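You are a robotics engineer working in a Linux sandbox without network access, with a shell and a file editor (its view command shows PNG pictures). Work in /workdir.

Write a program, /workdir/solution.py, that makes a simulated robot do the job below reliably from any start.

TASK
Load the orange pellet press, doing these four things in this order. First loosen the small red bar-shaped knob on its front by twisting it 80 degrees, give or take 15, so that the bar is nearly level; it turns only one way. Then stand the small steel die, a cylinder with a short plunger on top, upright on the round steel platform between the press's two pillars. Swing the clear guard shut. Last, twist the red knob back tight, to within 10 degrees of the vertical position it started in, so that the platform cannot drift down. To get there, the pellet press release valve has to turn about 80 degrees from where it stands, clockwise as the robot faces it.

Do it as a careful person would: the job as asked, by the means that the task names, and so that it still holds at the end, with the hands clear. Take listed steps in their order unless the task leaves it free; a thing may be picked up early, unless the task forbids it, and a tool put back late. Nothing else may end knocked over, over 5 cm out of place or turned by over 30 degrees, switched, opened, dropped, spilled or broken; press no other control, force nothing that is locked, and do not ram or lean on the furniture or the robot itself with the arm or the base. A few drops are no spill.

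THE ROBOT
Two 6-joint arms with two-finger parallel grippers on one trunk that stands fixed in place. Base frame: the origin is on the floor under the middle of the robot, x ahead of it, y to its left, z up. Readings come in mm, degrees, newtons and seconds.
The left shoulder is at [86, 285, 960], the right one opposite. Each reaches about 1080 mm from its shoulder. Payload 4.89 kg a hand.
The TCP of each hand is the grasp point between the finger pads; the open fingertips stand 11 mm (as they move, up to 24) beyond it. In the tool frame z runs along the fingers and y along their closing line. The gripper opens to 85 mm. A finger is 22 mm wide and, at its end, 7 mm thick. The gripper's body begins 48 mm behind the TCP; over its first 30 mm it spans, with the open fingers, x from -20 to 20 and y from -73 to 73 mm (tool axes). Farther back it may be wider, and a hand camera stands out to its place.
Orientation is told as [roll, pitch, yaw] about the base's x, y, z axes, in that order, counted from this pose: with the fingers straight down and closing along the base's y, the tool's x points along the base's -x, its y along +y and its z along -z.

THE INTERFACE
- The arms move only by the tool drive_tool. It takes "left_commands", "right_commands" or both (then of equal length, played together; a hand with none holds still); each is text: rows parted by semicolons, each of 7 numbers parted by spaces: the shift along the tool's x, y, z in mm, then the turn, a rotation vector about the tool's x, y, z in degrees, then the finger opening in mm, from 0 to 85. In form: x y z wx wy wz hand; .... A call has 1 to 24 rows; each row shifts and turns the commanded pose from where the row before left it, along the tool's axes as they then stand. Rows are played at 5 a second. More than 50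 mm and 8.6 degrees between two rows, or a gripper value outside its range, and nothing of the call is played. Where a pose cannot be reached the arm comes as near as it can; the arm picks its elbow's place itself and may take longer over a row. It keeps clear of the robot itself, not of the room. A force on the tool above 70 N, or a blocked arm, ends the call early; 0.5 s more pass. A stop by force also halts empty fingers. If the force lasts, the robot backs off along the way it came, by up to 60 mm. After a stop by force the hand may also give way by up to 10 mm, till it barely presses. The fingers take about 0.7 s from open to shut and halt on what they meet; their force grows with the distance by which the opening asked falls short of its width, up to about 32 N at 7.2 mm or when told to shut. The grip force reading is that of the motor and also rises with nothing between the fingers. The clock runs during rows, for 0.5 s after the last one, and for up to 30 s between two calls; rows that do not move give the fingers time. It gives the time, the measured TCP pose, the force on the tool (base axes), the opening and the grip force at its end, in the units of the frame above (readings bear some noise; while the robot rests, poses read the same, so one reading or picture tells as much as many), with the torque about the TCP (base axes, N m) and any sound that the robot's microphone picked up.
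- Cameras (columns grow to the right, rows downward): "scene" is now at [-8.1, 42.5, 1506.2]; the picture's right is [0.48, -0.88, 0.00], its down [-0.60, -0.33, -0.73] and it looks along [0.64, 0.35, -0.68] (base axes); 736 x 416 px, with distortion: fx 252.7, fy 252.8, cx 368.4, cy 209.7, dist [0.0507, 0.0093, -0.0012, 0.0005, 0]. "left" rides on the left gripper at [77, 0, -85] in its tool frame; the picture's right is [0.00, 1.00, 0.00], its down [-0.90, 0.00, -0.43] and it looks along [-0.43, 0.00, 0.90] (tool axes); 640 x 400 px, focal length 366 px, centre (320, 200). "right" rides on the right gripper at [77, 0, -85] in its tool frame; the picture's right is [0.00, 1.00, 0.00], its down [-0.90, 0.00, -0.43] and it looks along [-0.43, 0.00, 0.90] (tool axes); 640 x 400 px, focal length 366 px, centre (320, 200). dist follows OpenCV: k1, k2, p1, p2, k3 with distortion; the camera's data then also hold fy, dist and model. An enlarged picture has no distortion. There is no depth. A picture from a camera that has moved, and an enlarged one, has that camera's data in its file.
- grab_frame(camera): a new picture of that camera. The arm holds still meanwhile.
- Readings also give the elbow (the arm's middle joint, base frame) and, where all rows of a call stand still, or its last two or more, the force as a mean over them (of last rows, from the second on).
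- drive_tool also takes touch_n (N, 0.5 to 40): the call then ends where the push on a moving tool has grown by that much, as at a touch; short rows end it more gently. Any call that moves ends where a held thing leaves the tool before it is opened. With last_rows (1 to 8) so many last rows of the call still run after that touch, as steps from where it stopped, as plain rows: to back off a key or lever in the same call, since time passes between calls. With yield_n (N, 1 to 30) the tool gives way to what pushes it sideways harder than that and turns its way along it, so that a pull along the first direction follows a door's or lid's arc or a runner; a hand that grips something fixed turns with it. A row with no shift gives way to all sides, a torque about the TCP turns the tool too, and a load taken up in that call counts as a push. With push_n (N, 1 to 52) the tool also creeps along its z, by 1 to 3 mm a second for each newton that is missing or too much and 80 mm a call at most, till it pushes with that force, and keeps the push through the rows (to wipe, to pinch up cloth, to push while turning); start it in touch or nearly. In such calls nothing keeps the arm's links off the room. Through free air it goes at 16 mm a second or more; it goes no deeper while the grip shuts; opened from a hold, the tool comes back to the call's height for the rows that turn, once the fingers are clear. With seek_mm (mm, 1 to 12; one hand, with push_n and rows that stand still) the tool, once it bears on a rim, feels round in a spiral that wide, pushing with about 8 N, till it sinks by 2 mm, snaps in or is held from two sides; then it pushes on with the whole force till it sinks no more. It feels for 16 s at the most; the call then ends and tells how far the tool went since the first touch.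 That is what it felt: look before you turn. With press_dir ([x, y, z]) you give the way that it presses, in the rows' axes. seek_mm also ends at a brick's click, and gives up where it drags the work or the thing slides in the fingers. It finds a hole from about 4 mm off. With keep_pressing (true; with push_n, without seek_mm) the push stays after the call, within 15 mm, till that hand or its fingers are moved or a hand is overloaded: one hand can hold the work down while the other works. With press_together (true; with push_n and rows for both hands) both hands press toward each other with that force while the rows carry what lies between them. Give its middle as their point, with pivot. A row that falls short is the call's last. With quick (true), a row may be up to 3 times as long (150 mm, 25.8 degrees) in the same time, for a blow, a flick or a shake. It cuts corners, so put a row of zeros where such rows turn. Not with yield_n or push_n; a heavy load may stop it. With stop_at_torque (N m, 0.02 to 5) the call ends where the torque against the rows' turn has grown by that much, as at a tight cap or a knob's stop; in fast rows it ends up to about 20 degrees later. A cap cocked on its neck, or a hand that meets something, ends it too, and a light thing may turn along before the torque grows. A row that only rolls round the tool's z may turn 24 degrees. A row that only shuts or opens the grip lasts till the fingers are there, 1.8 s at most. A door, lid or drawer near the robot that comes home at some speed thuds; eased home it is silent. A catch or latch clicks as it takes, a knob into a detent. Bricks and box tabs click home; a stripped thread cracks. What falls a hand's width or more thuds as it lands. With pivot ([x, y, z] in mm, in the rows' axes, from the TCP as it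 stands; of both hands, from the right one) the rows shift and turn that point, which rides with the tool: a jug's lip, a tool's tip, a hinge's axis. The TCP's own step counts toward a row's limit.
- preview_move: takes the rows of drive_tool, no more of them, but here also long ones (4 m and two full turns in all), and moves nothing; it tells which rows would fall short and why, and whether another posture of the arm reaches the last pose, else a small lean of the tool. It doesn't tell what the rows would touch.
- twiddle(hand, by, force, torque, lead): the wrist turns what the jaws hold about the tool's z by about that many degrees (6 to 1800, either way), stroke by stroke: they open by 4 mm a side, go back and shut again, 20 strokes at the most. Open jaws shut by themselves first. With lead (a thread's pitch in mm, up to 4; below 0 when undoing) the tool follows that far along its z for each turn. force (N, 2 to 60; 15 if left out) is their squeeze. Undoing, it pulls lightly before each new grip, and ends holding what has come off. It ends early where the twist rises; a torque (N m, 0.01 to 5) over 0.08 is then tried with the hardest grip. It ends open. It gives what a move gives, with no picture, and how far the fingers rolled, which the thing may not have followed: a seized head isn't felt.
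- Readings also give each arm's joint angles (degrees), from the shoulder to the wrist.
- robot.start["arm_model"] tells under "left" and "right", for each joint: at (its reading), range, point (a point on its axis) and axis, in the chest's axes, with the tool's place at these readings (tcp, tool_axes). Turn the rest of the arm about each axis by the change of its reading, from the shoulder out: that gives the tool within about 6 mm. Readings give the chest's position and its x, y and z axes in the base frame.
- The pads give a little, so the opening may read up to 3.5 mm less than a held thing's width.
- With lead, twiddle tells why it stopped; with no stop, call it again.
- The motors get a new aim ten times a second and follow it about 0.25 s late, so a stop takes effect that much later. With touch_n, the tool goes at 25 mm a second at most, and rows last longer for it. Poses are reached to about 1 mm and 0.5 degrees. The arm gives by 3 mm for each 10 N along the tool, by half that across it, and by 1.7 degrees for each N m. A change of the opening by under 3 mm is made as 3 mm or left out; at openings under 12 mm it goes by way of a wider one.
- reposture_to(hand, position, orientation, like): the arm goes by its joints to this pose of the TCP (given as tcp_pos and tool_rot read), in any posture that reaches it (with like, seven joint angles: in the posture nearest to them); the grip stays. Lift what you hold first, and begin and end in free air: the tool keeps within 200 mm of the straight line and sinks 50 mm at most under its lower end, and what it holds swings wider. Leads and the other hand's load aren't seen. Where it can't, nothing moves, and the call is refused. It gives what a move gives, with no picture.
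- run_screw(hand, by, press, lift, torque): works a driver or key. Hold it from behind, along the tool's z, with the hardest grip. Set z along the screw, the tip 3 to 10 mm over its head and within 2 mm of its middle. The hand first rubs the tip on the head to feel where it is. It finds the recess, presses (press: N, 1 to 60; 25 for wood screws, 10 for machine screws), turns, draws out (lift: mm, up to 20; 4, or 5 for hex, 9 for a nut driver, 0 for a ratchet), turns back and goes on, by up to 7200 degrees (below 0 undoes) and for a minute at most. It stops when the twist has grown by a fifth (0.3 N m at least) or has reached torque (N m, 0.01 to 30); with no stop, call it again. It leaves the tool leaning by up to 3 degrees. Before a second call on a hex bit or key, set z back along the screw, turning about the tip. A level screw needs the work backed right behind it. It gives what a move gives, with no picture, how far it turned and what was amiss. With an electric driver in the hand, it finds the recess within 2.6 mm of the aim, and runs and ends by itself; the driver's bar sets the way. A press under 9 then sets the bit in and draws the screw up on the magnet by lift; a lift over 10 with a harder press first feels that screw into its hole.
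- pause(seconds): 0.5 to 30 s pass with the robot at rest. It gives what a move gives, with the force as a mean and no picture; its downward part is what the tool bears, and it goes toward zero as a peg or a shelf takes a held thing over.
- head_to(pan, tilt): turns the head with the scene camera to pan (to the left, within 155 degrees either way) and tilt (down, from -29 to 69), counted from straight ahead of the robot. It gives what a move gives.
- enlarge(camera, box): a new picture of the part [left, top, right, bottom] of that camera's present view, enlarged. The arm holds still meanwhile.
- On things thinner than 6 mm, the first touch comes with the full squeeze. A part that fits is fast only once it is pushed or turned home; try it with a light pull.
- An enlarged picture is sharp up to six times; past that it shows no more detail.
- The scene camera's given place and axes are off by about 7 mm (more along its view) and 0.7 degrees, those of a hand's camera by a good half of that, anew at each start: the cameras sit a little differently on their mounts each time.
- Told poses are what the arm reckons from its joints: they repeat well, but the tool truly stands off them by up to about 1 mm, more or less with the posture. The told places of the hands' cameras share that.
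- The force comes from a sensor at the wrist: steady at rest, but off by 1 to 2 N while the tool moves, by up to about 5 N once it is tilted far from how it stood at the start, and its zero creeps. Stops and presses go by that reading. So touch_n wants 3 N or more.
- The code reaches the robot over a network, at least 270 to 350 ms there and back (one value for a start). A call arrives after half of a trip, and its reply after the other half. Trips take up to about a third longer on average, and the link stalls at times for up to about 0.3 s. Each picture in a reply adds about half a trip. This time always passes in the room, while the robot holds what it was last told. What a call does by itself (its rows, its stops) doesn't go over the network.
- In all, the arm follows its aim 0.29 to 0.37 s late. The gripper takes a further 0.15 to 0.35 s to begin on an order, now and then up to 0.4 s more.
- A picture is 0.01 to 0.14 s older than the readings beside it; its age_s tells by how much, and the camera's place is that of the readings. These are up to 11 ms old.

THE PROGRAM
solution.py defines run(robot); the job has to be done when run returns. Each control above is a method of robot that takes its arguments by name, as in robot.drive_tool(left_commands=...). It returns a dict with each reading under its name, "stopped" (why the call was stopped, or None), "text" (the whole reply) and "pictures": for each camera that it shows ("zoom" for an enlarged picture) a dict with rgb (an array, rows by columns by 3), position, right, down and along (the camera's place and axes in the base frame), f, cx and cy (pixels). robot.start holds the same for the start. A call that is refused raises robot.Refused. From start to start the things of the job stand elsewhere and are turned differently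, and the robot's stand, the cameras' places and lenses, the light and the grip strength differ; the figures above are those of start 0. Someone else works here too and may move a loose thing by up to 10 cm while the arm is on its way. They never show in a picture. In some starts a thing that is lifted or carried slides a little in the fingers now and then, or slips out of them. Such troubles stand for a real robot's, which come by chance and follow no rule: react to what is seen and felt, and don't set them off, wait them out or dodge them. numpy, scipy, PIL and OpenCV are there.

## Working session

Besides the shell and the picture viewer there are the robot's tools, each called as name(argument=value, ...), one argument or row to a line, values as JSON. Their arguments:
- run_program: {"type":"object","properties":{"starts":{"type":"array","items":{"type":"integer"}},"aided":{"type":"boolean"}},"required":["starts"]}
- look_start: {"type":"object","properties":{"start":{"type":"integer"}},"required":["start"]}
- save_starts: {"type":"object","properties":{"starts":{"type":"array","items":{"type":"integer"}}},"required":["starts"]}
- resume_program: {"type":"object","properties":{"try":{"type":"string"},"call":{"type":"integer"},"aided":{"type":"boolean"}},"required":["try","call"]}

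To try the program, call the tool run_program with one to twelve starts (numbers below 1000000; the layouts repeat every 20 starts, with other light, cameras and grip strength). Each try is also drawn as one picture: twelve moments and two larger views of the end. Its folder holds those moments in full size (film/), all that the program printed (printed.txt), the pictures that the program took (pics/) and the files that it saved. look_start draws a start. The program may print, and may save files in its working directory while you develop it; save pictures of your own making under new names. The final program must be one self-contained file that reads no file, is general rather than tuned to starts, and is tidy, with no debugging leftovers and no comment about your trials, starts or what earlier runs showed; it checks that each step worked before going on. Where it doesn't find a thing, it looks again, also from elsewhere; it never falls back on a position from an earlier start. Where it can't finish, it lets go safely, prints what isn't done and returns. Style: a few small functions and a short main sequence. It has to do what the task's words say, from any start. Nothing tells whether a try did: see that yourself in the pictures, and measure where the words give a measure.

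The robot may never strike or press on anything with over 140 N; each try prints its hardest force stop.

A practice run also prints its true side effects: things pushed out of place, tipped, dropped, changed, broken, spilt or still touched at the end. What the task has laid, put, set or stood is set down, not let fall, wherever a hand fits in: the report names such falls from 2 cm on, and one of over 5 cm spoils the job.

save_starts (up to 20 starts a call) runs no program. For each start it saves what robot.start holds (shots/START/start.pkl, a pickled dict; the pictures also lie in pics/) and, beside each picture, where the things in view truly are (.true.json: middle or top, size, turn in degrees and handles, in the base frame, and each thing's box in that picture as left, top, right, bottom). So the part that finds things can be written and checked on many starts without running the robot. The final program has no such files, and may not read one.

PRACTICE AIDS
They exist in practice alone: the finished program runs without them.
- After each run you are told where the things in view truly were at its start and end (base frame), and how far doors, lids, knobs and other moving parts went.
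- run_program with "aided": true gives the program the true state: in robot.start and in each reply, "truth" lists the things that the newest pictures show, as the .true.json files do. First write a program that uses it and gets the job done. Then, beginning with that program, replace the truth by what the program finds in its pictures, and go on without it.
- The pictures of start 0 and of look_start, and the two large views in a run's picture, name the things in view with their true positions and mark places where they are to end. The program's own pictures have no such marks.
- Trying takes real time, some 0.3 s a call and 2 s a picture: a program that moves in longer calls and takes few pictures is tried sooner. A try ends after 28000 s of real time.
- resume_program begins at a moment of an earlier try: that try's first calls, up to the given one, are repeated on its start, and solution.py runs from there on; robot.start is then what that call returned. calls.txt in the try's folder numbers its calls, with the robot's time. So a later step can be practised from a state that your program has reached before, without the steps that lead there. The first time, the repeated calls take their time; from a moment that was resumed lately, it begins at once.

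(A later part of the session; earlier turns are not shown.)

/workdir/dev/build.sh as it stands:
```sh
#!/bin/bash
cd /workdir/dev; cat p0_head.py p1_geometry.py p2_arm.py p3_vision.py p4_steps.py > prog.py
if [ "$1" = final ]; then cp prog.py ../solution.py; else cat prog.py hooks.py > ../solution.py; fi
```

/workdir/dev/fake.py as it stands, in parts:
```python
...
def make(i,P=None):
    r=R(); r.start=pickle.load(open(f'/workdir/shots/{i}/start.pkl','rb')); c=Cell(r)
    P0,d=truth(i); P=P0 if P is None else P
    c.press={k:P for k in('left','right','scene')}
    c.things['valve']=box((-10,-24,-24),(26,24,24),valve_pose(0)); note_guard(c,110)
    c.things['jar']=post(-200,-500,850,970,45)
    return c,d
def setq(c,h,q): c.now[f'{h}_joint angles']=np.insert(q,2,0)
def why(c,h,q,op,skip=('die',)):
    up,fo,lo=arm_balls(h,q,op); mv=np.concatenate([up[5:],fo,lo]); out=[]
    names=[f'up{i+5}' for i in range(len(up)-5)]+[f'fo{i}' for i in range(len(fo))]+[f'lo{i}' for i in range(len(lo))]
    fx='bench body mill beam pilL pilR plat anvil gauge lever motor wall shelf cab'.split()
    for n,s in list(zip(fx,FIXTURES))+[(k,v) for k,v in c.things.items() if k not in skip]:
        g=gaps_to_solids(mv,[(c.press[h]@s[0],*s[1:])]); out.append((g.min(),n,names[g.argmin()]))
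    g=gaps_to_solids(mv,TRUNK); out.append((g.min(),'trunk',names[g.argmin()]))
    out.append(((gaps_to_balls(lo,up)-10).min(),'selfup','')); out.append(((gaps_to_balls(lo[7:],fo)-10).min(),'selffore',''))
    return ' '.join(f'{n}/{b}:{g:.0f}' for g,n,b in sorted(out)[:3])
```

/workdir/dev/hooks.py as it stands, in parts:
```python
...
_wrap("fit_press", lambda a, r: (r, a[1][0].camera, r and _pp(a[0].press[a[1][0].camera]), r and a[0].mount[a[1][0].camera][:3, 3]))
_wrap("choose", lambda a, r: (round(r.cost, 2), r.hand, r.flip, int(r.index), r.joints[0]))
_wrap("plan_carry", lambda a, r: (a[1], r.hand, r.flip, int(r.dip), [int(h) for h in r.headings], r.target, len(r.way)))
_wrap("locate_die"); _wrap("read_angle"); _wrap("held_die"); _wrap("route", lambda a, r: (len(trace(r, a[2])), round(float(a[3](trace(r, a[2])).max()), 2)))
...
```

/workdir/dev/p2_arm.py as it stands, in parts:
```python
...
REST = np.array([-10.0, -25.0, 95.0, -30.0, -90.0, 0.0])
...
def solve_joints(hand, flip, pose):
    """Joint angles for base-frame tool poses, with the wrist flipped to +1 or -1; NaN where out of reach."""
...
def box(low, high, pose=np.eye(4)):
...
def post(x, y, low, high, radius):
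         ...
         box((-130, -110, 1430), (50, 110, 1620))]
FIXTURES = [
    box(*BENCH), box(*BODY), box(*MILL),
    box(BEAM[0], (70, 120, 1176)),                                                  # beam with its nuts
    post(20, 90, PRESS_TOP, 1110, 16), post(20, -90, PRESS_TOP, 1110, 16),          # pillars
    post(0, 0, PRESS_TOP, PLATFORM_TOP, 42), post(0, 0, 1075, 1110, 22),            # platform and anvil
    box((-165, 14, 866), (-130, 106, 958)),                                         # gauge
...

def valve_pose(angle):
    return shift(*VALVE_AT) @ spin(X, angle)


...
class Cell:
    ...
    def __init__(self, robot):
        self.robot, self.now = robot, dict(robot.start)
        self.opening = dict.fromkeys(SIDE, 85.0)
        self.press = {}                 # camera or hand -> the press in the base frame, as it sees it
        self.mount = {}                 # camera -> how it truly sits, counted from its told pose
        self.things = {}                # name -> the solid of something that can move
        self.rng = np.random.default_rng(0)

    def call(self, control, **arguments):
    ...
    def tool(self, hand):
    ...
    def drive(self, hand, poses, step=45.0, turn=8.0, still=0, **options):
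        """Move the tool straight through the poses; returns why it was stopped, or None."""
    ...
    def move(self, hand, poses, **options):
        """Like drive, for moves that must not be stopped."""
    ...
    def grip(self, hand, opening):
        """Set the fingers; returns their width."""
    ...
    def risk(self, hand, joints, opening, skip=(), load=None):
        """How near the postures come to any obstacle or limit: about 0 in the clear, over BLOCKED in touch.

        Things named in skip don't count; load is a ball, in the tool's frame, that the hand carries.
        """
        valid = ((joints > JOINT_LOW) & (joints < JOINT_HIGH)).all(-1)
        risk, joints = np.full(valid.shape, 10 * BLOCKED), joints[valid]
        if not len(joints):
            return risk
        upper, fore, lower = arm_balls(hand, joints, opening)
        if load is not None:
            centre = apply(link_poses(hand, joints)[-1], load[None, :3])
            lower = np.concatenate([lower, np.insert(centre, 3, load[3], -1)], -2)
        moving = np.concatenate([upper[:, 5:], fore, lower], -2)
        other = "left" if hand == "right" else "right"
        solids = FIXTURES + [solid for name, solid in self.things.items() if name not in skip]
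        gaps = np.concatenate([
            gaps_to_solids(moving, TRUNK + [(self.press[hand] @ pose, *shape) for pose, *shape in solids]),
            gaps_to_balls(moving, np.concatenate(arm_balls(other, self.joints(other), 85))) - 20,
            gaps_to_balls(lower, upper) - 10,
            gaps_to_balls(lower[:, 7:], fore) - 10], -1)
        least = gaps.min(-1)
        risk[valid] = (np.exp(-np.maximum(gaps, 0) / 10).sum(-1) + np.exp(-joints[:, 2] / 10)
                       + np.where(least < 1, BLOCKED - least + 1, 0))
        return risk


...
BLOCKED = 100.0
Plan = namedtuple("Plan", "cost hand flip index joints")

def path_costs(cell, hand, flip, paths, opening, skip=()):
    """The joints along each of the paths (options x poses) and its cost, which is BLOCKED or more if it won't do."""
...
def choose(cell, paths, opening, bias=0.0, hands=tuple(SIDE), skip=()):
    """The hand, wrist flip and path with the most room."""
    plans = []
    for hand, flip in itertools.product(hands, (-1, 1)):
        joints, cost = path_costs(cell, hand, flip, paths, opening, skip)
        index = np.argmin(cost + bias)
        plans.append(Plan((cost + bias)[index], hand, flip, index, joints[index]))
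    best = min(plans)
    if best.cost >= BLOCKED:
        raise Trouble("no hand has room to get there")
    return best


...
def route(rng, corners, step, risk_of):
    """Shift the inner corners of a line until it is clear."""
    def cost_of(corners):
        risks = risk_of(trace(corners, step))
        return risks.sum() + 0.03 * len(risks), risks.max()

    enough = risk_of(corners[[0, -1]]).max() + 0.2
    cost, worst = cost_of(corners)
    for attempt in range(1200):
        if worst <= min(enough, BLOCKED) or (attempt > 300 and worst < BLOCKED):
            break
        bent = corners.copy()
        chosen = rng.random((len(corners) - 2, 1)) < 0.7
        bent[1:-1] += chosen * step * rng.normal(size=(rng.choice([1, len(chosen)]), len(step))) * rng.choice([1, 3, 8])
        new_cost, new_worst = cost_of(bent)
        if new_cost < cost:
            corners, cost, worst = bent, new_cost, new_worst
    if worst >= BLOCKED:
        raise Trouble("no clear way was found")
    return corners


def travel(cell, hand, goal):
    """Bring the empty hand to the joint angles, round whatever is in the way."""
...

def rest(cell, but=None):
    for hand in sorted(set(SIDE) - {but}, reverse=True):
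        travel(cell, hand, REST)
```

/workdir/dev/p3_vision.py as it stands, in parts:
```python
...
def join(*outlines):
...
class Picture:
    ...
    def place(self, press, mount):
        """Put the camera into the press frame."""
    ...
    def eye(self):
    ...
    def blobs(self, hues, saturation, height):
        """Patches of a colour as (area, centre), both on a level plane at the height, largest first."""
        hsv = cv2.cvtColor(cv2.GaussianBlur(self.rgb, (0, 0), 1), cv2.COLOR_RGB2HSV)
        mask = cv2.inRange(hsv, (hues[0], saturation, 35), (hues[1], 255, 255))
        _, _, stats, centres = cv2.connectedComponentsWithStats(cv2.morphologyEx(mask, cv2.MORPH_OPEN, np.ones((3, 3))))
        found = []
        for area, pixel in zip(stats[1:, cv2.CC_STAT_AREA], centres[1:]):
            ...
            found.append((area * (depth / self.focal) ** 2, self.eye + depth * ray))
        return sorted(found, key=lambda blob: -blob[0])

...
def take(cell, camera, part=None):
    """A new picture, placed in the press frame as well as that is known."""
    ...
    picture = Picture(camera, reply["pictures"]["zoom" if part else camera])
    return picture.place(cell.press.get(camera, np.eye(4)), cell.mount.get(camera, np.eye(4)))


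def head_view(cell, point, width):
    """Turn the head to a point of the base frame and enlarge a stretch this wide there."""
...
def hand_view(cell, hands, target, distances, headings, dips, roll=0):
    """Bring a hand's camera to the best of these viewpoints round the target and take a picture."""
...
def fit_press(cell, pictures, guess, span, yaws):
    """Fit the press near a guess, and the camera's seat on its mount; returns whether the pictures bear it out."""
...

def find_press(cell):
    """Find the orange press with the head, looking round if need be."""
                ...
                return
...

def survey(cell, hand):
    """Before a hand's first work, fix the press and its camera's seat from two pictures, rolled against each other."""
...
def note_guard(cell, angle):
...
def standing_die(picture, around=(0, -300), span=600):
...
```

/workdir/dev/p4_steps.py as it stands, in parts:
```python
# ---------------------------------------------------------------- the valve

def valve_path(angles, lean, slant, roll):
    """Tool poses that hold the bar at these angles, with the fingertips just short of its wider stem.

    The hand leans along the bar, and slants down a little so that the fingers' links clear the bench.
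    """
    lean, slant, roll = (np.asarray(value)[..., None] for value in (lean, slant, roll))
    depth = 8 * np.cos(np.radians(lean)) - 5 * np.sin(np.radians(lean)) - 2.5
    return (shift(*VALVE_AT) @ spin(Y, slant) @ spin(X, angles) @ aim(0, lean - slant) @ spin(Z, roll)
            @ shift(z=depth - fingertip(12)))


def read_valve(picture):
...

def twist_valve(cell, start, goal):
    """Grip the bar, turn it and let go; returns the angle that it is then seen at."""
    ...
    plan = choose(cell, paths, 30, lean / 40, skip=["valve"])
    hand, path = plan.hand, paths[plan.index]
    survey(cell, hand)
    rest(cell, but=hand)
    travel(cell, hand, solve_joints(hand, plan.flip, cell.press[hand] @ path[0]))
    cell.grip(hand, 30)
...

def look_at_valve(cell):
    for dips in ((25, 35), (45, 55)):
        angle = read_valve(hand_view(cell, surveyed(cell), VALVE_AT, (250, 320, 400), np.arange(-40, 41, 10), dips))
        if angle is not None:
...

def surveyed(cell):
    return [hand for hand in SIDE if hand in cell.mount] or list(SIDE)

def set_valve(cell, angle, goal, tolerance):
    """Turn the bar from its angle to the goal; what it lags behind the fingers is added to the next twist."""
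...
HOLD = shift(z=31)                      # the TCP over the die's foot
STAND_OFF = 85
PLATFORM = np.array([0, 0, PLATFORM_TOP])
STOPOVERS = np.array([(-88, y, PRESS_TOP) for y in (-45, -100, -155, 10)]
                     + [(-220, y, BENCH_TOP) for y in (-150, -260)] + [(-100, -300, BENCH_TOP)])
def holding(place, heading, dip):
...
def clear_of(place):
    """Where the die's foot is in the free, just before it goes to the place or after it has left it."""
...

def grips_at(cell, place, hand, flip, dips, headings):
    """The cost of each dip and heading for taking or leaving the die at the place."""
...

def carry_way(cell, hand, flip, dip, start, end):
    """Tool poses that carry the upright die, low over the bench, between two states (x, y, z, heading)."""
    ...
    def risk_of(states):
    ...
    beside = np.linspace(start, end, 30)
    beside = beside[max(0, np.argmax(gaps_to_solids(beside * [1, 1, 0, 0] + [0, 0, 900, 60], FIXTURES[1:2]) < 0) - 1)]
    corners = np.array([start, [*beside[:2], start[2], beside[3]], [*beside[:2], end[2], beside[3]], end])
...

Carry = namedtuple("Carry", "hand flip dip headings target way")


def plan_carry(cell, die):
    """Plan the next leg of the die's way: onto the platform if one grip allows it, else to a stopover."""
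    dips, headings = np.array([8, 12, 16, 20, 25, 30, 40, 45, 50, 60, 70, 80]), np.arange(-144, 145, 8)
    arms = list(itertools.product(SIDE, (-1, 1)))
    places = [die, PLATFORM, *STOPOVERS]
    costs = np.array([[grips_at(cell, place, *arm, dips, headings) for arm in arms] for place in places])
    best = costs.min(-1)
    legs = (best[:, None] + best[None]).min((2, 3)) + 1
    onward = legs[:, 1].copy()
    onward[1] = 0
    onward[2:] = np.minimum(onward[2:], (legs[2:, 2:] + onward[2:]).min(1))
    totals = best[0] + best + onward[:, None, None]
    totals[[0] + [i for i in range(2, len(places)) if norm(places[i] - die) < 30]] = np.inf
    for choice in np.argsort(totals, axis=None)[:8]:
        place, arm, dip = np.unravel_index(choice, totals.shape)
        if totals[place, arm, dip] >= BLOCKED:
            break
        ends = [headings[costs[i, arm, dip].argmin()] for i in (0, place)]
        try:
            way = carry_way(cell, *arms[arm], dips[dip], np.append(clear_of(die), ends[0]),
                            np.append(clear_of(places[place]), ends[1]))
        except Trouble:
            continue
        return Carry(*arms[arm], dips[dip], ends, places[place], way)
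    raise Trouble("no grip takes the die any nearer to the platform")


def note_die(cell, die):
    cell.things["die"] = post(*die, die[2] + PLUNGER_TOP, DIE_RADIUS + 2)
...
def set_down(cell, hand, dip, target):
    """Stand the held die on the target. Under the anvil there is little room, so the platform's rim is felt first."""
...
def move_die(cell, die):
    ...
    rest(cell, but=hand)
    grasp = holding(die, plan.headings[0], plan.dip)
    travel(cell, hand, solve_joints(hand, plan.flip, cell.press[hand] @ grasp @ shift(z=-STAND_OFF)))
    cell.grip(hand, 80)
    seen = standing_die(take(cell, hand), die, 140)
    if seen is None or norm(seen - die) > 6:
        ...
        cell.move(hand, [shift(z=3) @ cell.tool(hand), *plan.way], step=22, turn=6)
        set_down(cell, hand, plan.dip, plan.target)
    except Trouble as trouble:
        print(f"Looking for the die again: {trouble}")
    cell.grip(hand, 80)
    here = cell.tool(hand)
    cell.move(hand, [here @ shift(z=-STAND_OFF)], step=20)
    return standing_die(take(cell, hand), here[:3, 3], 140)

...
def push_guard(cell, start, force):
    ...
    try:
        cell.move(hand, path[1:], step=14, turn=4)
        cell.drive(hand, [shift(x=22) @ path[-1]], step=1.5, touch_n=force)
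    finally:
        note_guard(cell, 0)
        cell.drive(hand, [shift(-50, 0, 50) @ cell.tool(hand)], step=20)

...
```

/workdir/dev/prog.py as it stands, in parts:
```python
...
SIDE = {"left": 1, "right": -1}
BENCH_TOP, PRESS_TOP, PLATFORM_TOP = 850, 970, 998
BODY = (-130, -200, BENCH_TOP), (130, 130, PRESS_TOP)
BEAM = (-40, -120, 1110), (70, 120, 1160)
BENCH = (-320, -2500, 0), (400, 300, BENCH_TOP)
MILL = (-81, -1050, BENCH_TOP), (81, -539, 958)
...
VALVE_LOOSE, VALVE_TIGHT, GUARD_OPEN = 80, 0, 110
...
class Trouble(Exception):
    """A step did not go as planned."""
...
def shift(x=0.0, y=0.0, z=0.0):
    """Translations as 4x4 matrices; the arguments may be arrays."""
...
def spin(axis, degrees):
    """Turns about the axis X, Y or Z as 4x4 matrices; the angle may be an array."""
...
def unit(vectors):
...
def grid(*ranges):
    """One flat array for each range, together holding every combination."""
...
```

View /tmp/show.png

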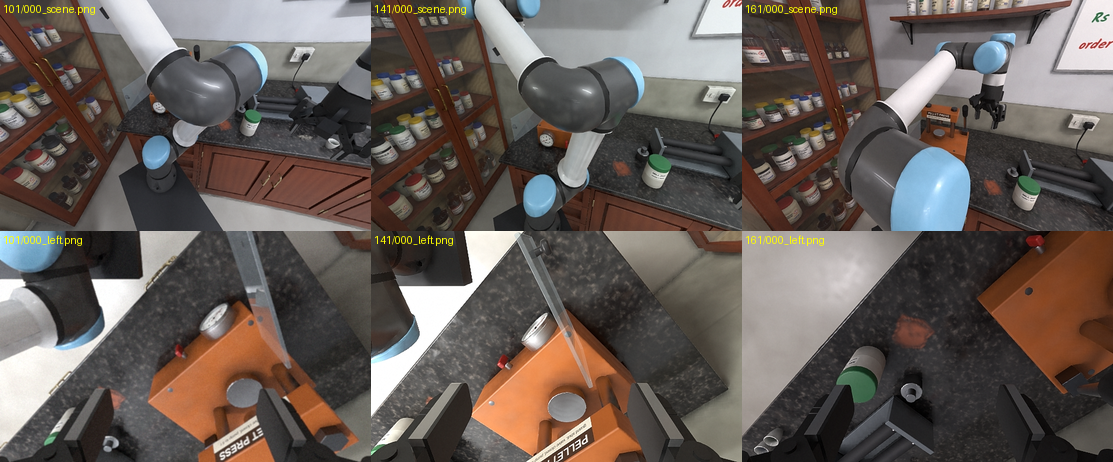

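```bash
cd /workdir/dev; export OMP_NUM_THREADS=1; python - <<'E'
def cut(s,a,b): return s[s.index(a):s.index(b,s.index(a))]
s=open('p2_arm.py').read()
s=s.replace(cut(s,"FIXTURES = [","def valve_pose("),'''FIXTURES = {
    "bench": box(*BENCH), "body": box(*BODY), "beam": box(BEAM[0], (70, 120, 1176)),
    "left pillar": post(20, 90, PRESS_TOP, 1110, 16), "right pillar": post(20, -90, PRESS_TOP, 1110, 16),
    "platform": post(0, 0, PRESS_TOP, PLATFORM_TOP, 42), "anvil": post(0, 0, 1075, 1110, 22),
    "gauge": box((-165, 14, 866), (-130, 106, 958)), "valve": box((-166, -84, 886), (-130, -36, 934)),
    "lever": box((-17, -17, -20), (17, 17, 385), shift(90, -170, 1015) @ spin(Y, -47)),
    "mill": box(*MILL), "motor": box((-120, -1050, 850), (130, -800, 1010)),
    "wall": box((380, -2500, 0), (500, 1200, 2500)), "shelf": box((180, -700, 1500), (400, 300, 2000)),
    "cabinet": box((-700, 700, 0), (400, 1200, 2000))}


''')
s=s.replace(cut(s,"        self.press = {}","        self.rng"),'''        self.press = dict.fromkeys(("scene", *SIDE), np.eye(4))     # the press in the base frame, as each camera has it
        self.mount = {}                 # how each checked camera truly sits, counted from its told pose
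        self.things = {}                # the solids that the arms keep off, by name
''')
s=s.replace("solids = FIXTURES + [solid for name, solid in self.things.items() if name not in skip]","solids = [solid for name, solid in self.things.items() if name not in skip]")
s=s.replace("""    enough = risk_of(corners[[0, -1]]).max() + 0.2
""","""    enough = risk_of(corners[[0, -1]]).max() + 0.2
    limit = max(BLOCKED, risk_of(corners[:1])[0] + 0.2)
""")
s=s.replace("if worst <= min(enough, BLOCKED) or (attempt > 300 and worst < BLOCKED):","if worst < min(enough, BLOCKED) or (attempt > 300 and worst < limit):").replace("    if worst >= BLOCKED:\n        raise Trouble(\"no clear way","    if worst >= limit:\n        raise Trouble(\"no clear way")
s=s.replace("def rest(cell, but=None):",'''def withdraw(cell, hand, distance):
    """Draw the hand away from its work: straight back if there is room, else more upward or outward."""
    here = cell.tool(hand)
    upward, outward = grid((0, 0.5, 1.5, 5), (0, 1))
    ways = unit(np.column_stack([-outward, 0 * upward, upward]) - here[:3, 2])
    paths = shift(*ways.T[..., None] * np.linspace(0.2, 1, 5) * distance) @ here
    joints = solve_joints(hand, np.sign(cell.joints(hand)[4]), cell.press[hand] @ paths)
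    cost = cell.risk(hand, joints, cell.opening[hand]).sum(1) + 3 * (upward + outward)
    cell.move(hand, paths[cost.argmin(), -1:], step=20)


def rest(cell, but=None):''')
open('p2_arm.py','w').write(s)

s=open('p3_vision.py').read()
s=s.replace("picture.place(cell.press.get(camera, np.eye(4)), ","picture.place(cell.press[camera], ")
s=s.replace("""        return sorted(found, key=lambda blob: -blob[0])""","""        return sorted((blob for blob in found if norm(blob[1] - self.eye) < 1700), key=lambda blob: -blob[0])""")
s=s.replace(cut(s,"def find_press(","def survey("),'''def spot_press(cell):
    """Try the orange patches that the head now sees; returns whether one is the press."""
    for area, point in take(cell, "scene").blobs((10, 16), 160, 960)[:3]:
        guess = shift(*point[:2]) @ spin(Z, np.degrees(np.arctan2(point[1], point[0]))) @ shift(80, 50)
        if area > 8000 and fit_press(cell, [head_view(cell, point + [0, 0, 30], 1000)], guess, 100, range(-66, 67, 3)):
            return True
    return False


def find_press(cell):
    """Find the press with the head; if need be, take the arms out of the view and look round."""
    if not spot_press(cell):
        for hand in SIDE:
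            cell.move(hand, [shift(z=120) @ cell.tool(hand)])
        rest(cell)
        for pan in (50, 0, -50, 100, -100):
            cell.call("head_to", pan=pan, tilt=35)
            if spot_press(cell):
                break
        else:
            raise Trouble("the press was not found")
    cell.things.update(FIXTURES)
    note_guard(cell, GUARD_OPEN)
    survey(cell, "left" if cell.press["scene"][1, 3] > 0 else "right")


''')
open('p3_vision.py','w').write(s)

s=open('p4_steps.py').read()
s=s.replace(cut(s,"def twist_valve(","def look_at_valve("),'''def plan_twist(cell, start, goal):
    lean, slant, roll = grid(np.arange(10, 61, 5), (4, 7, 10, 14), (0, 180))
    arcs = valve_path(np.linspace(start, goal, 9), lean, slant, roll)
    paths = np.concatenate([arcs[:, :1] @ shift(z=[-50, -25]), arcs, arcs[:, -1:] @ shift(z=[-25, -50])], 1)
    return choose(cell, paths, 30, lean / 40 + (slant > 10), skip=["valve"])


def twist_valve(cell, start, goal):
    """Grip the bar, turn it and let go; returns the angle that it is then seen at."""
    plan = plan_twist(cell, start, goal)
    hand, path = plan.hand, plan.path
    go_to(cell, hand, plan.flip, path[0], 30)
    try:
        cell.move(hand, path[1:3], step=5, touch_n=8)
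        width = cell.grip(hand, 0)
        if not 7 < width < 20:
            raise Trouble(f"the fingers shut to {width} mm, not on the valve's bar")
        cell.move(hand, cell.tool(hand) @ inv(path[2]) @ path[3:-2], turn=4)
    finally:
        cell.grip(hand, 30)
        cell.move(hand, [cell.tool(hand) @ shift(z=-50)], step=20)
    return read_valve(take(cell, hand))


''')
s=s.replace("hand_view(cell, surveyed(cell),","hand_view(cell, set(SIDE) & set(cell.mount),")
s=s.replace(cut(s,"def surveyed(","def set_valve("),"")
s=s.replace("# ---------------------------------------------------------------- the valve\n",'''# ---------------------------------------------------------------- the valve

def go_to(cell, hand, flip, pose, opening):
    """Bring a hand to the pose where a piece of work begins, with the other arm out of the way."""
    survey(cell, hand)
    rest(cell, but=hand)
    if opening < cell.opening[hand]:
        cell.grip(hand, opening)
    travel(cell, hand, solve_joints(hand, flip, cell.press[hand] @ pose))
    if opening > cell.opening[hand]:
        cell.grip(hand, opening)

''')
s=s.replace(cut(s,"def grips_at(","def carry_way("),'''def grips_at(cell, place, hand, flip):
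    """For each of the dips and headings: the cost of taking or leaving the die at the place, then the joint angles."""
    dip, heading = grid(DIPS, HEADINGS)
    held = holding(place, heading, dip)[:, None]
    paths = np.concatenate([held @ shift(z=[-STAND_OFF, -40, 0]), holding(clear_of(place), heading, dip)[:, None]], 1)
    joints, cost = path_costs(cell, hand, flip, paths, 80, skip=["die"])
    if place[2] > PRESS_TOP + 10:
        cost += np.abs(heading) / 60
    return np.column_stack([cost, np.nan_to_num(joints[:, -1])]).reshape(len(DIPS), len(HEADINGS), -1)


''')
s=s.replace("STAND_OFF = 85\n","STAND_OFF = 85\nDIPS, HEADINGS = np.array([8, 12, 16, 20, 25, 30, 40, 45, 50, 60, 70, 80]), np.arange(-144, 145, 8)\n")
s=s.replace("FIXTURES[1:2]",'[FIXTURES["body"]]')
s=s.replace(cut(s,"def plan_carry(","def note_die("),'''def plan_carry(cell, die):
    """Plan the next leg of the die's way: onto the platform if one grip allows it, else to a stopover."""
    arms = list(itertools.product(SIDE, (-1, 1)))
    places = [die, PLATFORM, *(place for place in STOPOVERS if norm(place - die) > 30)]
    grips = np.array([[grips_at(cell, place, *arm) for arm in arms] for place in places])
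    best = grips[1:, ..., 0].min(-1)
    legs = (best[:, None] + best[None]).min((2, 3)) + 1
    onward = np.append(0, (legs[1:] + np.append(0, legs[1:, 0])).min(1))
    taking, leaving = grips[0, ..., :, None, :], grips[1:, ..., None, :, :]
    swing = np.abs(taking[..., 1:] - leaving[..., 1:]).max(-1) / 100
    totals = taking[..., 0] + leaving[..., 0] + swing ** 3 + onward[:, None, None, None, None]
    for _ in range(12):
        place, arm, dip, *ends = np.unravel_index(totals.argmin(), totals.shape)
        if totals.min() >= BLOCKED:
            break
        start, end = (np.append(clear_of(at), HEADINGS[i]) for at, i in zip((die, places[place + 1]), ends))
        try:
            way = carry_way(cell, *arms[arm], DIPS[dip], start, end)
            return Carry(*arms[arm], DIPS[dip], start[3], places[place + 1], way)
        except Trouble:
            totals[:, arm] += 0.5
            totals[place, arm] += 0.5
            totals[place, arm, dip] = BLOCKED
    raise Trouble("no grip takes the die any nearer to the platform")


''')
s=s.replace('"hand flip dip headings target way"','"hand flip dip heading target way"').replace("plan.headings[0]","plan.heading")
s=s.replace(cut(s,"    survey(cell, hand)\n    rest(cell, but=hand)\n    grasp =","    seen = standing_die"),'''    go_to(cell, hand, plan.flip, holding(die, plan.heading, plan.dip) @ shift(z=-STAND_OFF), 80)
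''')
s=s.replace("""    here = cell.tool(hand)
    cell.move(hand, [here @ shift(z=-STAND_OFF)], step=20)
    return standing_die(take(cell, hand), here[:3, 3], 140)""","""    here = cell.tool(hand)[:3, 3]
    withdraw(cell, hand, STAND_OFF)
    return standing_die(take(cell, hand), here, 140)""")
s=s.replace("""        set_down(cell, hand, plan.dip, plan.target)
    except Trouble as trouble:
""","""        set_down(cell, hand, plan.dip, plan.target)
        note_die(cell, plan.target)
    except Trouble as trouble:
""")
s=s.replace(cut(s,"    hand, path = plan.hand, paths[plan.index]\n    survey(cell, hand)\n    rest(cell, but=hand)\n    cell.grip(hand, 0)","    try:\n        cell.move(hand, path[1:]"),'''    hand, path = plan.hand, plan.path
    go_to(cell, hand, plan.flip, path[0], 0)
''')
s=s.replace("        cell.drive(hand, [shift(-50, 0, 50) @ cell.tool(hand)], step=20)","        withdraw(cell, hand, 70)")
open('p4_steps.py','w').write(s)

s=open('p2_arm.py').read()
s=s.replace('"cost hand flip index joints"','"cost hand flip path joints"').replace("hand, flip, index, joints[index]))","hand, flip, paths[index], joints[index]))").replace("best = min(plans)","best = min(plans, key=lambda plan: plan.cost)")
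open('p2_arm.py','w').write(s)
s=open('hooks.py').read()
s=s.replace("int(r.index), r.joints[0]","r.path[0][:3, 2].round(2).tolist(), r.joints[0]").replace("[int(h) for h in r.headings]","int(r.heading)").replace("round(r.cost, 2)","round(float(r.cost), 2)")
open('hooks.py','w').write(s)
s=open('fake.py').read()
s=s.replace("c.things['valve']=box((-10,-24,-24),(26,24,24),valve_pose(0));","c.things.update(FIXTURES);").replace("list(zip(fx,FIXTURES))+","")
open('fake.py','w').write(s)
E
./build.sh; cat > t_plan.py <<'E'
from fake import *
cw=prog.carry_way; fails=[0]
def f(*a):
    try: return cw(*a)
    except Trouble: fails[0]+=1; raise
prog.carry_way=f
for i in map(int,sys.argv[1:]):
    c,d=make(i); t=time.time(); fails[0]=0
    for h in ('right','left'): setq(c,h,REST)
    try: p=plan_twist(c,0,80); v=f'{p.hand[0]}{p.flip} {np.degrees(np.arcsin(-p.path[0][2,2])):.0f} c{p.cost:.1f}'
    except Trouble as e: v='NONE'
    legs=[]
    for k in range(4):
        try: p=plan_carry(c,d)
        except Trouble: legs.append('NONE'); break
        cs=grips_at(c,d,p.hand,p.flip)[list(DIPS).index(p.dip),list(HEADINGS).index(p.heading),0]
        legs.append(f'{p.hand[0]}{p.flip} d{p.dip} h{p.heading:.0f} ->{p.target[:2]} c{cs:.1f} n{len(p.way)}'); d=p.target.astype(float)
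        if d[2]==998: break
    print(i,'| V',v,'|',' ; '.join(legs),f'{time.time()-t:.0f}s fails',fails[0],flush=True)
E
(timeout 550 python t_plan.py 0 1 2 3 4 5 6 7 8 9 > /tmp/a.txt 2>&1 &) ; timeout 550 python t_plan.py 10 11 12 13 14 15 16 17 18 19 > /tmp/b.txt 2>&1; sleep 10; cat /tmp/a.txt /tmp/b.txt
```

```text
0 | V l-1 20 c1.8 | r-1 d25 h32 ->[ -88 -155] c1.7 n34 ; l-1 d16 h0 ->[0 0] c1.0 n11 4s fails 0
1 | V l-1 50 c3.1 | l1 d50 h-88 ->[ -88 -100] c1.0 n33 ; l-1 d16 h8 ->[0 0] c1.0 n9 4s fails 0
2 | V l-1 15 c1.9 | r1 d45 h-120 ->[ -88 -100] c1.0 n40 ; l-1 d16 h0 ->[0 0] c1.0 n9 5s fails 0
3 | V l-1 20 c1.8 | l-1 d20 h-48 ->[0 0] c2.5 n47 2s fails 0
4 | V l-1 15 c1.8 | r1 d50 h-56 ->[ -88 -100] c1.0 n45 ; l-1 d16 h0 ->[0 0] c1.0 n9 3s fails 0
5 | V l-1 15 c1.8 | r1 d50 h32 ->[-88  10] c3.3 n41 ; l-1 d16 h16 ->[0 0] c1.1 n7 3s fails 0
6 | V l-1 15 c1.9 | l1 d50 h-8 ->[ -88 -100] c0.8 n29 ; l-1 d16 h0 ->[0 0] c1.0 n9 3s fails 0
7 | V l-1 15 c1.8 | r-1 d30 h48 ->[ -88 -155] c1.3 n34 ; l-1 d16 h0 ->[0 0] c1.0 n11 3s fails 0
8 | V l-1 15 c1.8 | l-1 d20 h-32 ->[0 0] c2.4 n39 2s fails 0
9 | V l-1 15 c1.9 | l1 d50 h-16 ->[ -88 -100] c0.9 n27 ; l1 d16 h16 ->[0 0] c1.4 n9 2s fails 0
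10 | V l-1 15 c1.8 | r1 d50 h-56 ->[ -88 -100] c0.9 n37 ; l-1 d16 h0 ->[0 0] c1.0 n9 5s fails 0
11 | V l-1 15 c1.8 | r-1 d30 h8 ->[ -88 -155] c1.0 n22 ; l-1 d16 h0 ->[0 0] c1.0 n11 3s fails 0
12 | V l-1 20 c1.9 | l-1 d20 h-40 ->[0 0] c2.4 n37 2s fails 0
13 | V l-1 15 c1.8 | r-1 d30 h32 ->[ -88 -155] c1.1 n34 ; l-1 d16 h-8 ->[0 0] c1.0 n11 3s fails 0
14 | V l-1 20 c1.8 | l-1 d20 h-40 ->[0 0] c2.4 n38 2s fails 0
15 | V l-1 20 c1.8 | l-1 d20 h-48 ->[0 0] c2.5 n47 2s fails 0
16 | V l-1 20 c1.8 | l1 d50 h48 ->[ -88 -100] c1.0 n28 ; l-1 d16 h0 ->[0 0] c1.0 n9 3s fails 0
17 | V l-1 20 c1.8 | r-1 d25 h24 ->[ -88 -155] c1.6 n36 ; l-1 d16 h0 ->[0 0] c1.0 n11 3s fails 0
18 | V l-1 15 c1.8 | r1 d50 h-56 ->[ -88 -100] c1.0 n38 ; l-1 d16 h0 ->[0 0] c1.0 n9 3s fails 0
19 | V l-1 20 c1.8 | l-1 d20 h-16 ->[0 0] c2.4 n36 2s fails 0
```

run_program(
  starts=[0,1,2,101,9,16],
  aided=true,
)

```text
start 0: the program ran to its end; ended at 255 s after 126 calls; force stops 0; side effects: none; picture: runs/015_start0/film.png
truly, at the start (base frame, mm): pellet press release valve middle [749.0, 190.0, 910.0], turned to 0.0 degrees (shut 0.0, open 90.0); filled pellet die middle [966.0, -26.0, 872.0], turned 93.0 degrees; pellet press ram top [900.0, 250.0, 998.0], turned -90.0 degrees; pellet press guard middle [720.0, 403.0, 1040.0], turned to 110.0 degrees (shut 0.0, open 110.0); pellet press gauge needle middle [742.0, 314.0, 909.0], turned to -0.0 degrees (shut 0.0, open 245.0); pellet press pump lever middle [814.0, 80.0, 1178.0], turned to -0.0 degrees (shut 0.0, open 32.0)
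truly, at the end (base frame, mm): pellet press release valve middle [749.0, 190.0, 910.0], turned to 1.2 degrees (shut 0.0, open 90.0); filled pellet die middle [899.0, 250.0, 1020.0], turned 90.0 degrees; pellet press ram top [900.0, 250.0, 998.0], turned -90.0 degrees; pellet press guard middle [828.0, 248.0, 1040.0], turned to 0.0 degrees (shut 0.0, open 110.0)
truly, parts that move: pellet press release valve turns from 0 (shut) to 90 (open) degrees: 0 at the start, 0 to 79.3 on the way, 1.2 at the end; pellet press guard turns from 0 (shut) to 110 (open) degrees: 110 at the start, 0 to 110 on the way, 0 at the end; pellet press gauge needle turns from 0 (shut) to 245 (open) degrees: -0 at the start, -0 to -0 on the way, -0 at the end; pellet press pump lever turns from 0 (shut) to 32 (open) degrees: -0 at the start, -0 to -0 on the way, -0 at the end; pellet press ram slides from 0 (shut) to 16 (open) mm: -0 at the start, -0 to -0 on the way, -0 at the end; powder bench first top drawer slides from 0 (shut) to 370 (open) mm: 0 at the start, 0 to 0 on the way, 0 at the end; die plunger slides from 0 (shut) to 4 (open) mm: 0 at the start, 0 to 1 on the way, 1 at the end; powder bench first upper drawer slides from 0 (shut) to 370 (open) mm: 0 at the start, 0 to 0 on the way, 0 at the end
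Looking for the die again: the right hand was stopped: stopped in row 11 (right hand): the held thing left the tool; the commanded pose is now the measured one
Looking for the die again: the right hand was stopped: stopped in row 14 (right hand): the held thing left the tool; the commanded pose is now the measured one
The press is loaded.

start 1: the program ran to its end; ended at 66 s after 36 calls; force stops 0; side effects: none; picture: runs/015_start1/film.png
truly, at the start (base frame, mm): pellet press release valve middle [325.0, 664.0, 910.0], turned to 0.0 degrees (shut 0.0, open 90.0); filled pellet die middle [671.0, 428.0, 872.0], turned 45.0 degrees; pellet press ram top [389.0, 813.0, 998.0], turned -45.0 degrees; pellet press guard middle [154.0, 794.0, 1040.0], turned to 110.0 degrees (shut 0.0, open 110.0); pellet press pump lever middle [449.0, 632.0, 1178.0], turned to -0.0 degrees (shut 0.0, open 32.0)
truly, at the end (base frame, mm): pellet press release valve middle [325.0, 664.0, 910.0], turned to 68.6 degrees (shut 0.0, open 90.0); filled pellet die middle [671.0, 428.0, 872.0], turned 45.0 degrees; pellet press ram top [389.0, 813.0, 998.0], turned -45.0 degrees; pellet press guard middle [154.0, 794.0, 1040.0], turned to 110.0 degrees (shut 0.0, open 110.0); pellet press pump lever middle [449.0, 632.0, 1178.0], turned to -0.0 degrees (shut 0.0, open 32.0); milling jar middle [601.0, 318.0, 910.0], turned -45.0 degrees
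truly, parts that move: pellet press release valve turns from 0 (shut) to 90 (open) degrees: 0 at the start, 0 to 68.6 on the way, 68.6 at the end; pellet press guard turns from 0 (shut) to 110 (open) degrees: 110 at the start, 110 to 110 on the way, 110 at the end; pellet press pump lever turns from 0 (shut) to 32 (open) degrees: -0 at the start, -0 to -0 on the way, -0 at the end; pellet press gauge needle turns from 0 (shut) to 245 (open) degrees: -0 at the start, -0 to -0 on the way, -0 at the end; pellet press ram slides from 0 (shut) to 16 (open) mm: -0 at the start, -0 to -0 on the way, -0 at the end; powder bench first top drawer slides from 0 (shut) to 370 (open) mm: 0 at the start, 0 to 0 on the way, 0 at the end; die plunger slides from 0 (shut) to 4 (open) mm: 0 at the start, 0 to 0 on the way, 0 at the end; powder bench first upper drawer slides from 0 (shut) to 370 (open) mm: 0 at the start, 0 to 0 on the way, 0 at the end
Stopped: no clear way was found. Not done: stand the die on the platform, shut the guard, tighten the valve, clear the hands.

start 2: the program ran to its end; ended at 242 s after 121 calls; force stops 0; side effects: none; picture: runs/015_start2/film.png
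truly, at the start (base frame, mm): pellet press release valve middle [599.0, 140.0, 910.0], turned to 0.0 degrees (shut 0.0, open 90.0); filled pellet die middle [654.0, -278.0, 872.0], turned 43.0 degrees; pellet press ram top [750.0, 200.0, 998.0], turned -90.0 degrees; pellet press guard middle [570.0, 353.0, 1040.0], turned to 110.0 degrees (shut 0.0, open 110.0); pellet press pump lever middle [664.0, 30.0, 1178.0], turned to -0.0 degrees (shut 0.0, open 32.0); pellet press gauge needle middle [592.0, 264.0, 909.0], turned to -0.0 degrees (shut 0.0, open 245.0); pellet press ram middle [750.0, 200.0, 985.0], slid to -0.0 (shut 0.0, open 16.0); pellet press middle [737.0, 165.0, 1013.0], turned -90.0 degrees
truly, at the end (base frame, mm): pellet press release valve middle [599.0, 140.0, 910.0], turned to 1.1 degrees (shut 0.0, open 90.0); filled pellet die middle [750.0, 201.0, 1020.0], turned 137.0 degrees; pellet press ram top [750.0, 200.0, 998.0], turned -90.0 degrees; pellet press guard middle [678.0, 198.0, 1040.0], turned to 0.0 degrees (shut 0.0, open 110.0); pellet press pump lever middle [664.0, 30.0, 1178.0], turned to -0.0 degrees (shut 0.0, open 32.0); die plunger middle [750.0, 201.0, 1055.0], slid to 0.1 (shut 0.0, open 4.0); milling jar middle [550.0, -300.0, 910.0], turned -90.0 degrees
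truly, parts that move: pellet press release valve turns from 0 (shut) to 90 (open) degrees: 0 at the start, 0 to 78.9 on the way, 1.1 at the end; pellet press guard turns from 0 (shut) to 110 (open) degrees: 110 at the start, 0 to 110 on the way, 0 at the end; pellet press pump lever turns from 0 (shut) to 32 (open) degrees: -0 at the start, -0 to -0 on the way, -0 at the end; pellet press gauge needle turns from 0 (shut) to 245 (open) degrees: -0 at the start, -0 to -0 on the way, -0 at the end; pellet press ram slides from 0 (shut) to 16 (open) mm: -0 at the start, -0 to -0 on the way, -0 at the end; die plunger slides from 0 (shut) to 4 (open) mm: 0 at the start, 0 to 0.1 on the way, 0.1 at the end; powder bench first top drawer slides from 0 (shut) to 370 (open) mm: 0 at the start, 0 to 0 on the way, 0 at the end; powder bench first upper drawer slides from 0 (shut) to 370 (open) mm: 0 at the start, 0 to 0 on the way, 0 at the end
The press is loaded.

start 101: the program ran to its end; ended at 18 s after 11 calls; force stops 0; side effects: none; picture: runs/015_start101/film.png
truly, at the start (base frame, mm): pellet press release valve middle [325.0, 664.0, 910.0], turned to 0.0 degrees (shut 0.0, open 90.0); filled pellet die middle [671.0, 428.0, 872.0], turned 45.0 degrees; pellet press ram top [389.0, 813.0, 998.0], turned -45.0 degrees; pellet press guard middle [154.0, 794.0, 1040.0], turned to 110.0 degrees (shut 0.0, open 110.0); pellet press pump lever middle [449.0, 632.0, 1178.0], turned to -0.0 degrees (shut 0.0, open 32.0); pellet press gauge needle middle [232.0, 747.0, 909.0], turned to -0.0 degrees (shut 0.0, open 245.0); pellet press ram middle [389.0, 813.0, 985.0], slid to -0.0 (shut 0.0, open 16.0); milling jar middle [601.0, 318.0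, 910.0], turned -45.0 degrees
truly, at the end (base frame, mm): pellet press release valve middle [325.0, 664.0, 910.0], turned to 0.0 degrees (shut 0.0, open 90.0); filled pellet die middle [671.0, 428.0, 872.0], turned 45.0 degrees; pellet press ram top [389.0, 813.0, 998.0], turned -45.0 degrees; pellet press guard middle [154.0, 794.0, 1040.0], turned to 110.0 degrees (shut 0.0, open 110.0); pellet press pump lever middle [449.0, 632.0, 1178.0], turned to -0.0 degrees (shut 0.0, open 32.0)
truly, parts that move: pellet press release valve turns from 0 (shut) to 90 (open) degrees: 0 at the start, 0 to 0 on the way, 0 at the end; pellet press guard turns from 0 (shut) to 110 (open) degrees: 110 at the start, 110 to 110 on the way, 110 at the end; pellet press pump lever turns from 0 (shut) to 32 (open) degrees: -0 at the start, -0 to -0 on the way, -0 at the end; pellet press gauge needle turns from 0 (shut) to 245 (open) degrees: -0 at the start, -0 to -0 on the way, -0 at the end; pellet press ram slides from 0 (shut) to 16 (open) mm: -0 at the start, -0 to -0 on the way, -0 at the end
Stopped: reposture_to was refused: it found no way there; nothing moved. Not done: find the press, loosen the valve, stand the die on the platform, shut the guard, tighten the valve, clear the hands.

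start 9: the program ran to its end; ended at 222 s after 109 calls; force stops 0; side effects: none; picture: runs/015_start9/film.png
truly, at the start (base frame, mm): pellet press release valve middle [899.0, 140.0, 910.0], turned to 0.0 degrees (shut 0.0, open 90.0); filled pellet die middle [938.0, -136.0, 872.0], turned 54.0 degrees; pellet press ram top [1050.0, 200.0, 998.0], turned -90.0 degrees; pellet press guard middle [870.0, 353.0, 1040.0], turned to 110.0 degrees (shut 0.0, open 110.0)
truly, at the end (base frame, mm): pellet press release valve middle [899.0, 140.0, 910.0], turned to 1.3 degrees (shut 0.0, open 90.0); filled pellet die middle [1050.0, 200.0, 1020.0], turned 78.0 degrees; pellet press ram top [1050.0, 200.0, 998.0], turned -90.0 degrees; pellet press guard middle [978.0, 198.0, 1040.0], turned to 0.0 degrees (shut 0.0, open 110.0)
truly, parts that move: pellet press release valve turns from 0 (shut) to 90 (open) degrees: 0 at the start, 0 to 79 on the way, 1.3 at the end; pellet press guard turns from 0 (shut) to 110 (open) degrees: 110 at the start, 0 to 110 on the way, 0 at the end; pellet press pump lever turns from 0 (shut) to 32 (open) degrees: -0 at the start, -0 to -0 on the way, -0 at the end; pellet press gauge needle turns from 0 (shut) to 245 (open) degrees: -0 at the start, -0 to -0 on the way, -0 at the end; pellet press ram slides from 0 (shut) to 16 (open) mm: -0 at the start, -0 to -0 on the way, -0 at the end; die plunger slides from 0 (shut) to 4 (open) mm: 0 at the start, 0 to 0.1 on the way, 0.1 at the end; powder bench first top drawer slides from 0 (shut) to 370 (open) mm: 0 at the start, 0 to 0 on the way, 0 at the end; powder bench first upper drawer slides from 0 (shut) to 370 (open) mm: 0 at the start, 0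 to 0 on the way, 0 at the end
The press is loaded.

start 16: the program ran to its end; ended at 223 s after 105 calls; force stops 0; side effects: none; picture: runs/015_start16/film.png
truly, at the start (base frame, mm): pellet press release valve middle [749.0, 190.0, 910.0], turned to 0.0 degrees (shut 0.0, open 90.0); filled pellet die middle [862.0, -17.0, 872.0], turned 160.0 degrees; pellet press ram top [900.0, 250.0, 998.0], turned -90.0 degrees; pellet press guard middle [720.0, 403.0, 1040.0], turned to 110.0 degrees (shut 0.0, open 110.0); pellet press pump lever middle [814.0, 80.0, 1178.0], turned to -0.0 degrees (shut 0.0, open 32.0)
truly, at the end (base frame, mm): pellet press release valve middle [749.0, 190.0, 910.0], turned to 1.6 degrees (shut 0.0, open 90.0); filled pellet die middle [900.0, 250.0, 1020.0], turned 128.0 degrees; pellet press ram top [900.0, 250.0, 998.0], turned -90.0 degrees; pellet press guard middle [828.0, 248.0, 1040.0], turned to 0.0 degrees (shut 0.0, open 110.0)
truly, parts that move: pellet press release valve turns from 0 (shut) to 90 (open) degrees: 0 at the start, 0 to 79.1 on the way, 1.6 at the end; pellet press guard turns from 0 (shut) to 110 (open) degrees: 110 at the start, 0 to 110 on the way, 0 at the end; pellet press pump lever turns from 0 (shut) to 32 (open) degrees: -0 at the start, -0 to -0 on the way, -0 at the end; pellet press gauge needle turns from 0 (shut) to 245 (open) degrees: -0 at the start, -0 to -0 on the way, -0 at the end; pellet press ram slides from 0 (shut) to 16 (open) mm: -0 at the start, -0 to -0 on the way, -0 at the end; die plunger slides from 0 (shut) to 4 (open) mm: 0 at the start, 0 to 0.1 on the way, 0.1 at the end; powder bench first top drawer slides from 0 (shut) to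 370 (open) mm: 0 at the start, 0 to 0 on the way, 0 at the end; powder bench first upper drawer slides from 0 (shut) to 370 (open) mm: 0 at the start, 0 to 0 on the way, 0 at the end
The press is loaded.
```

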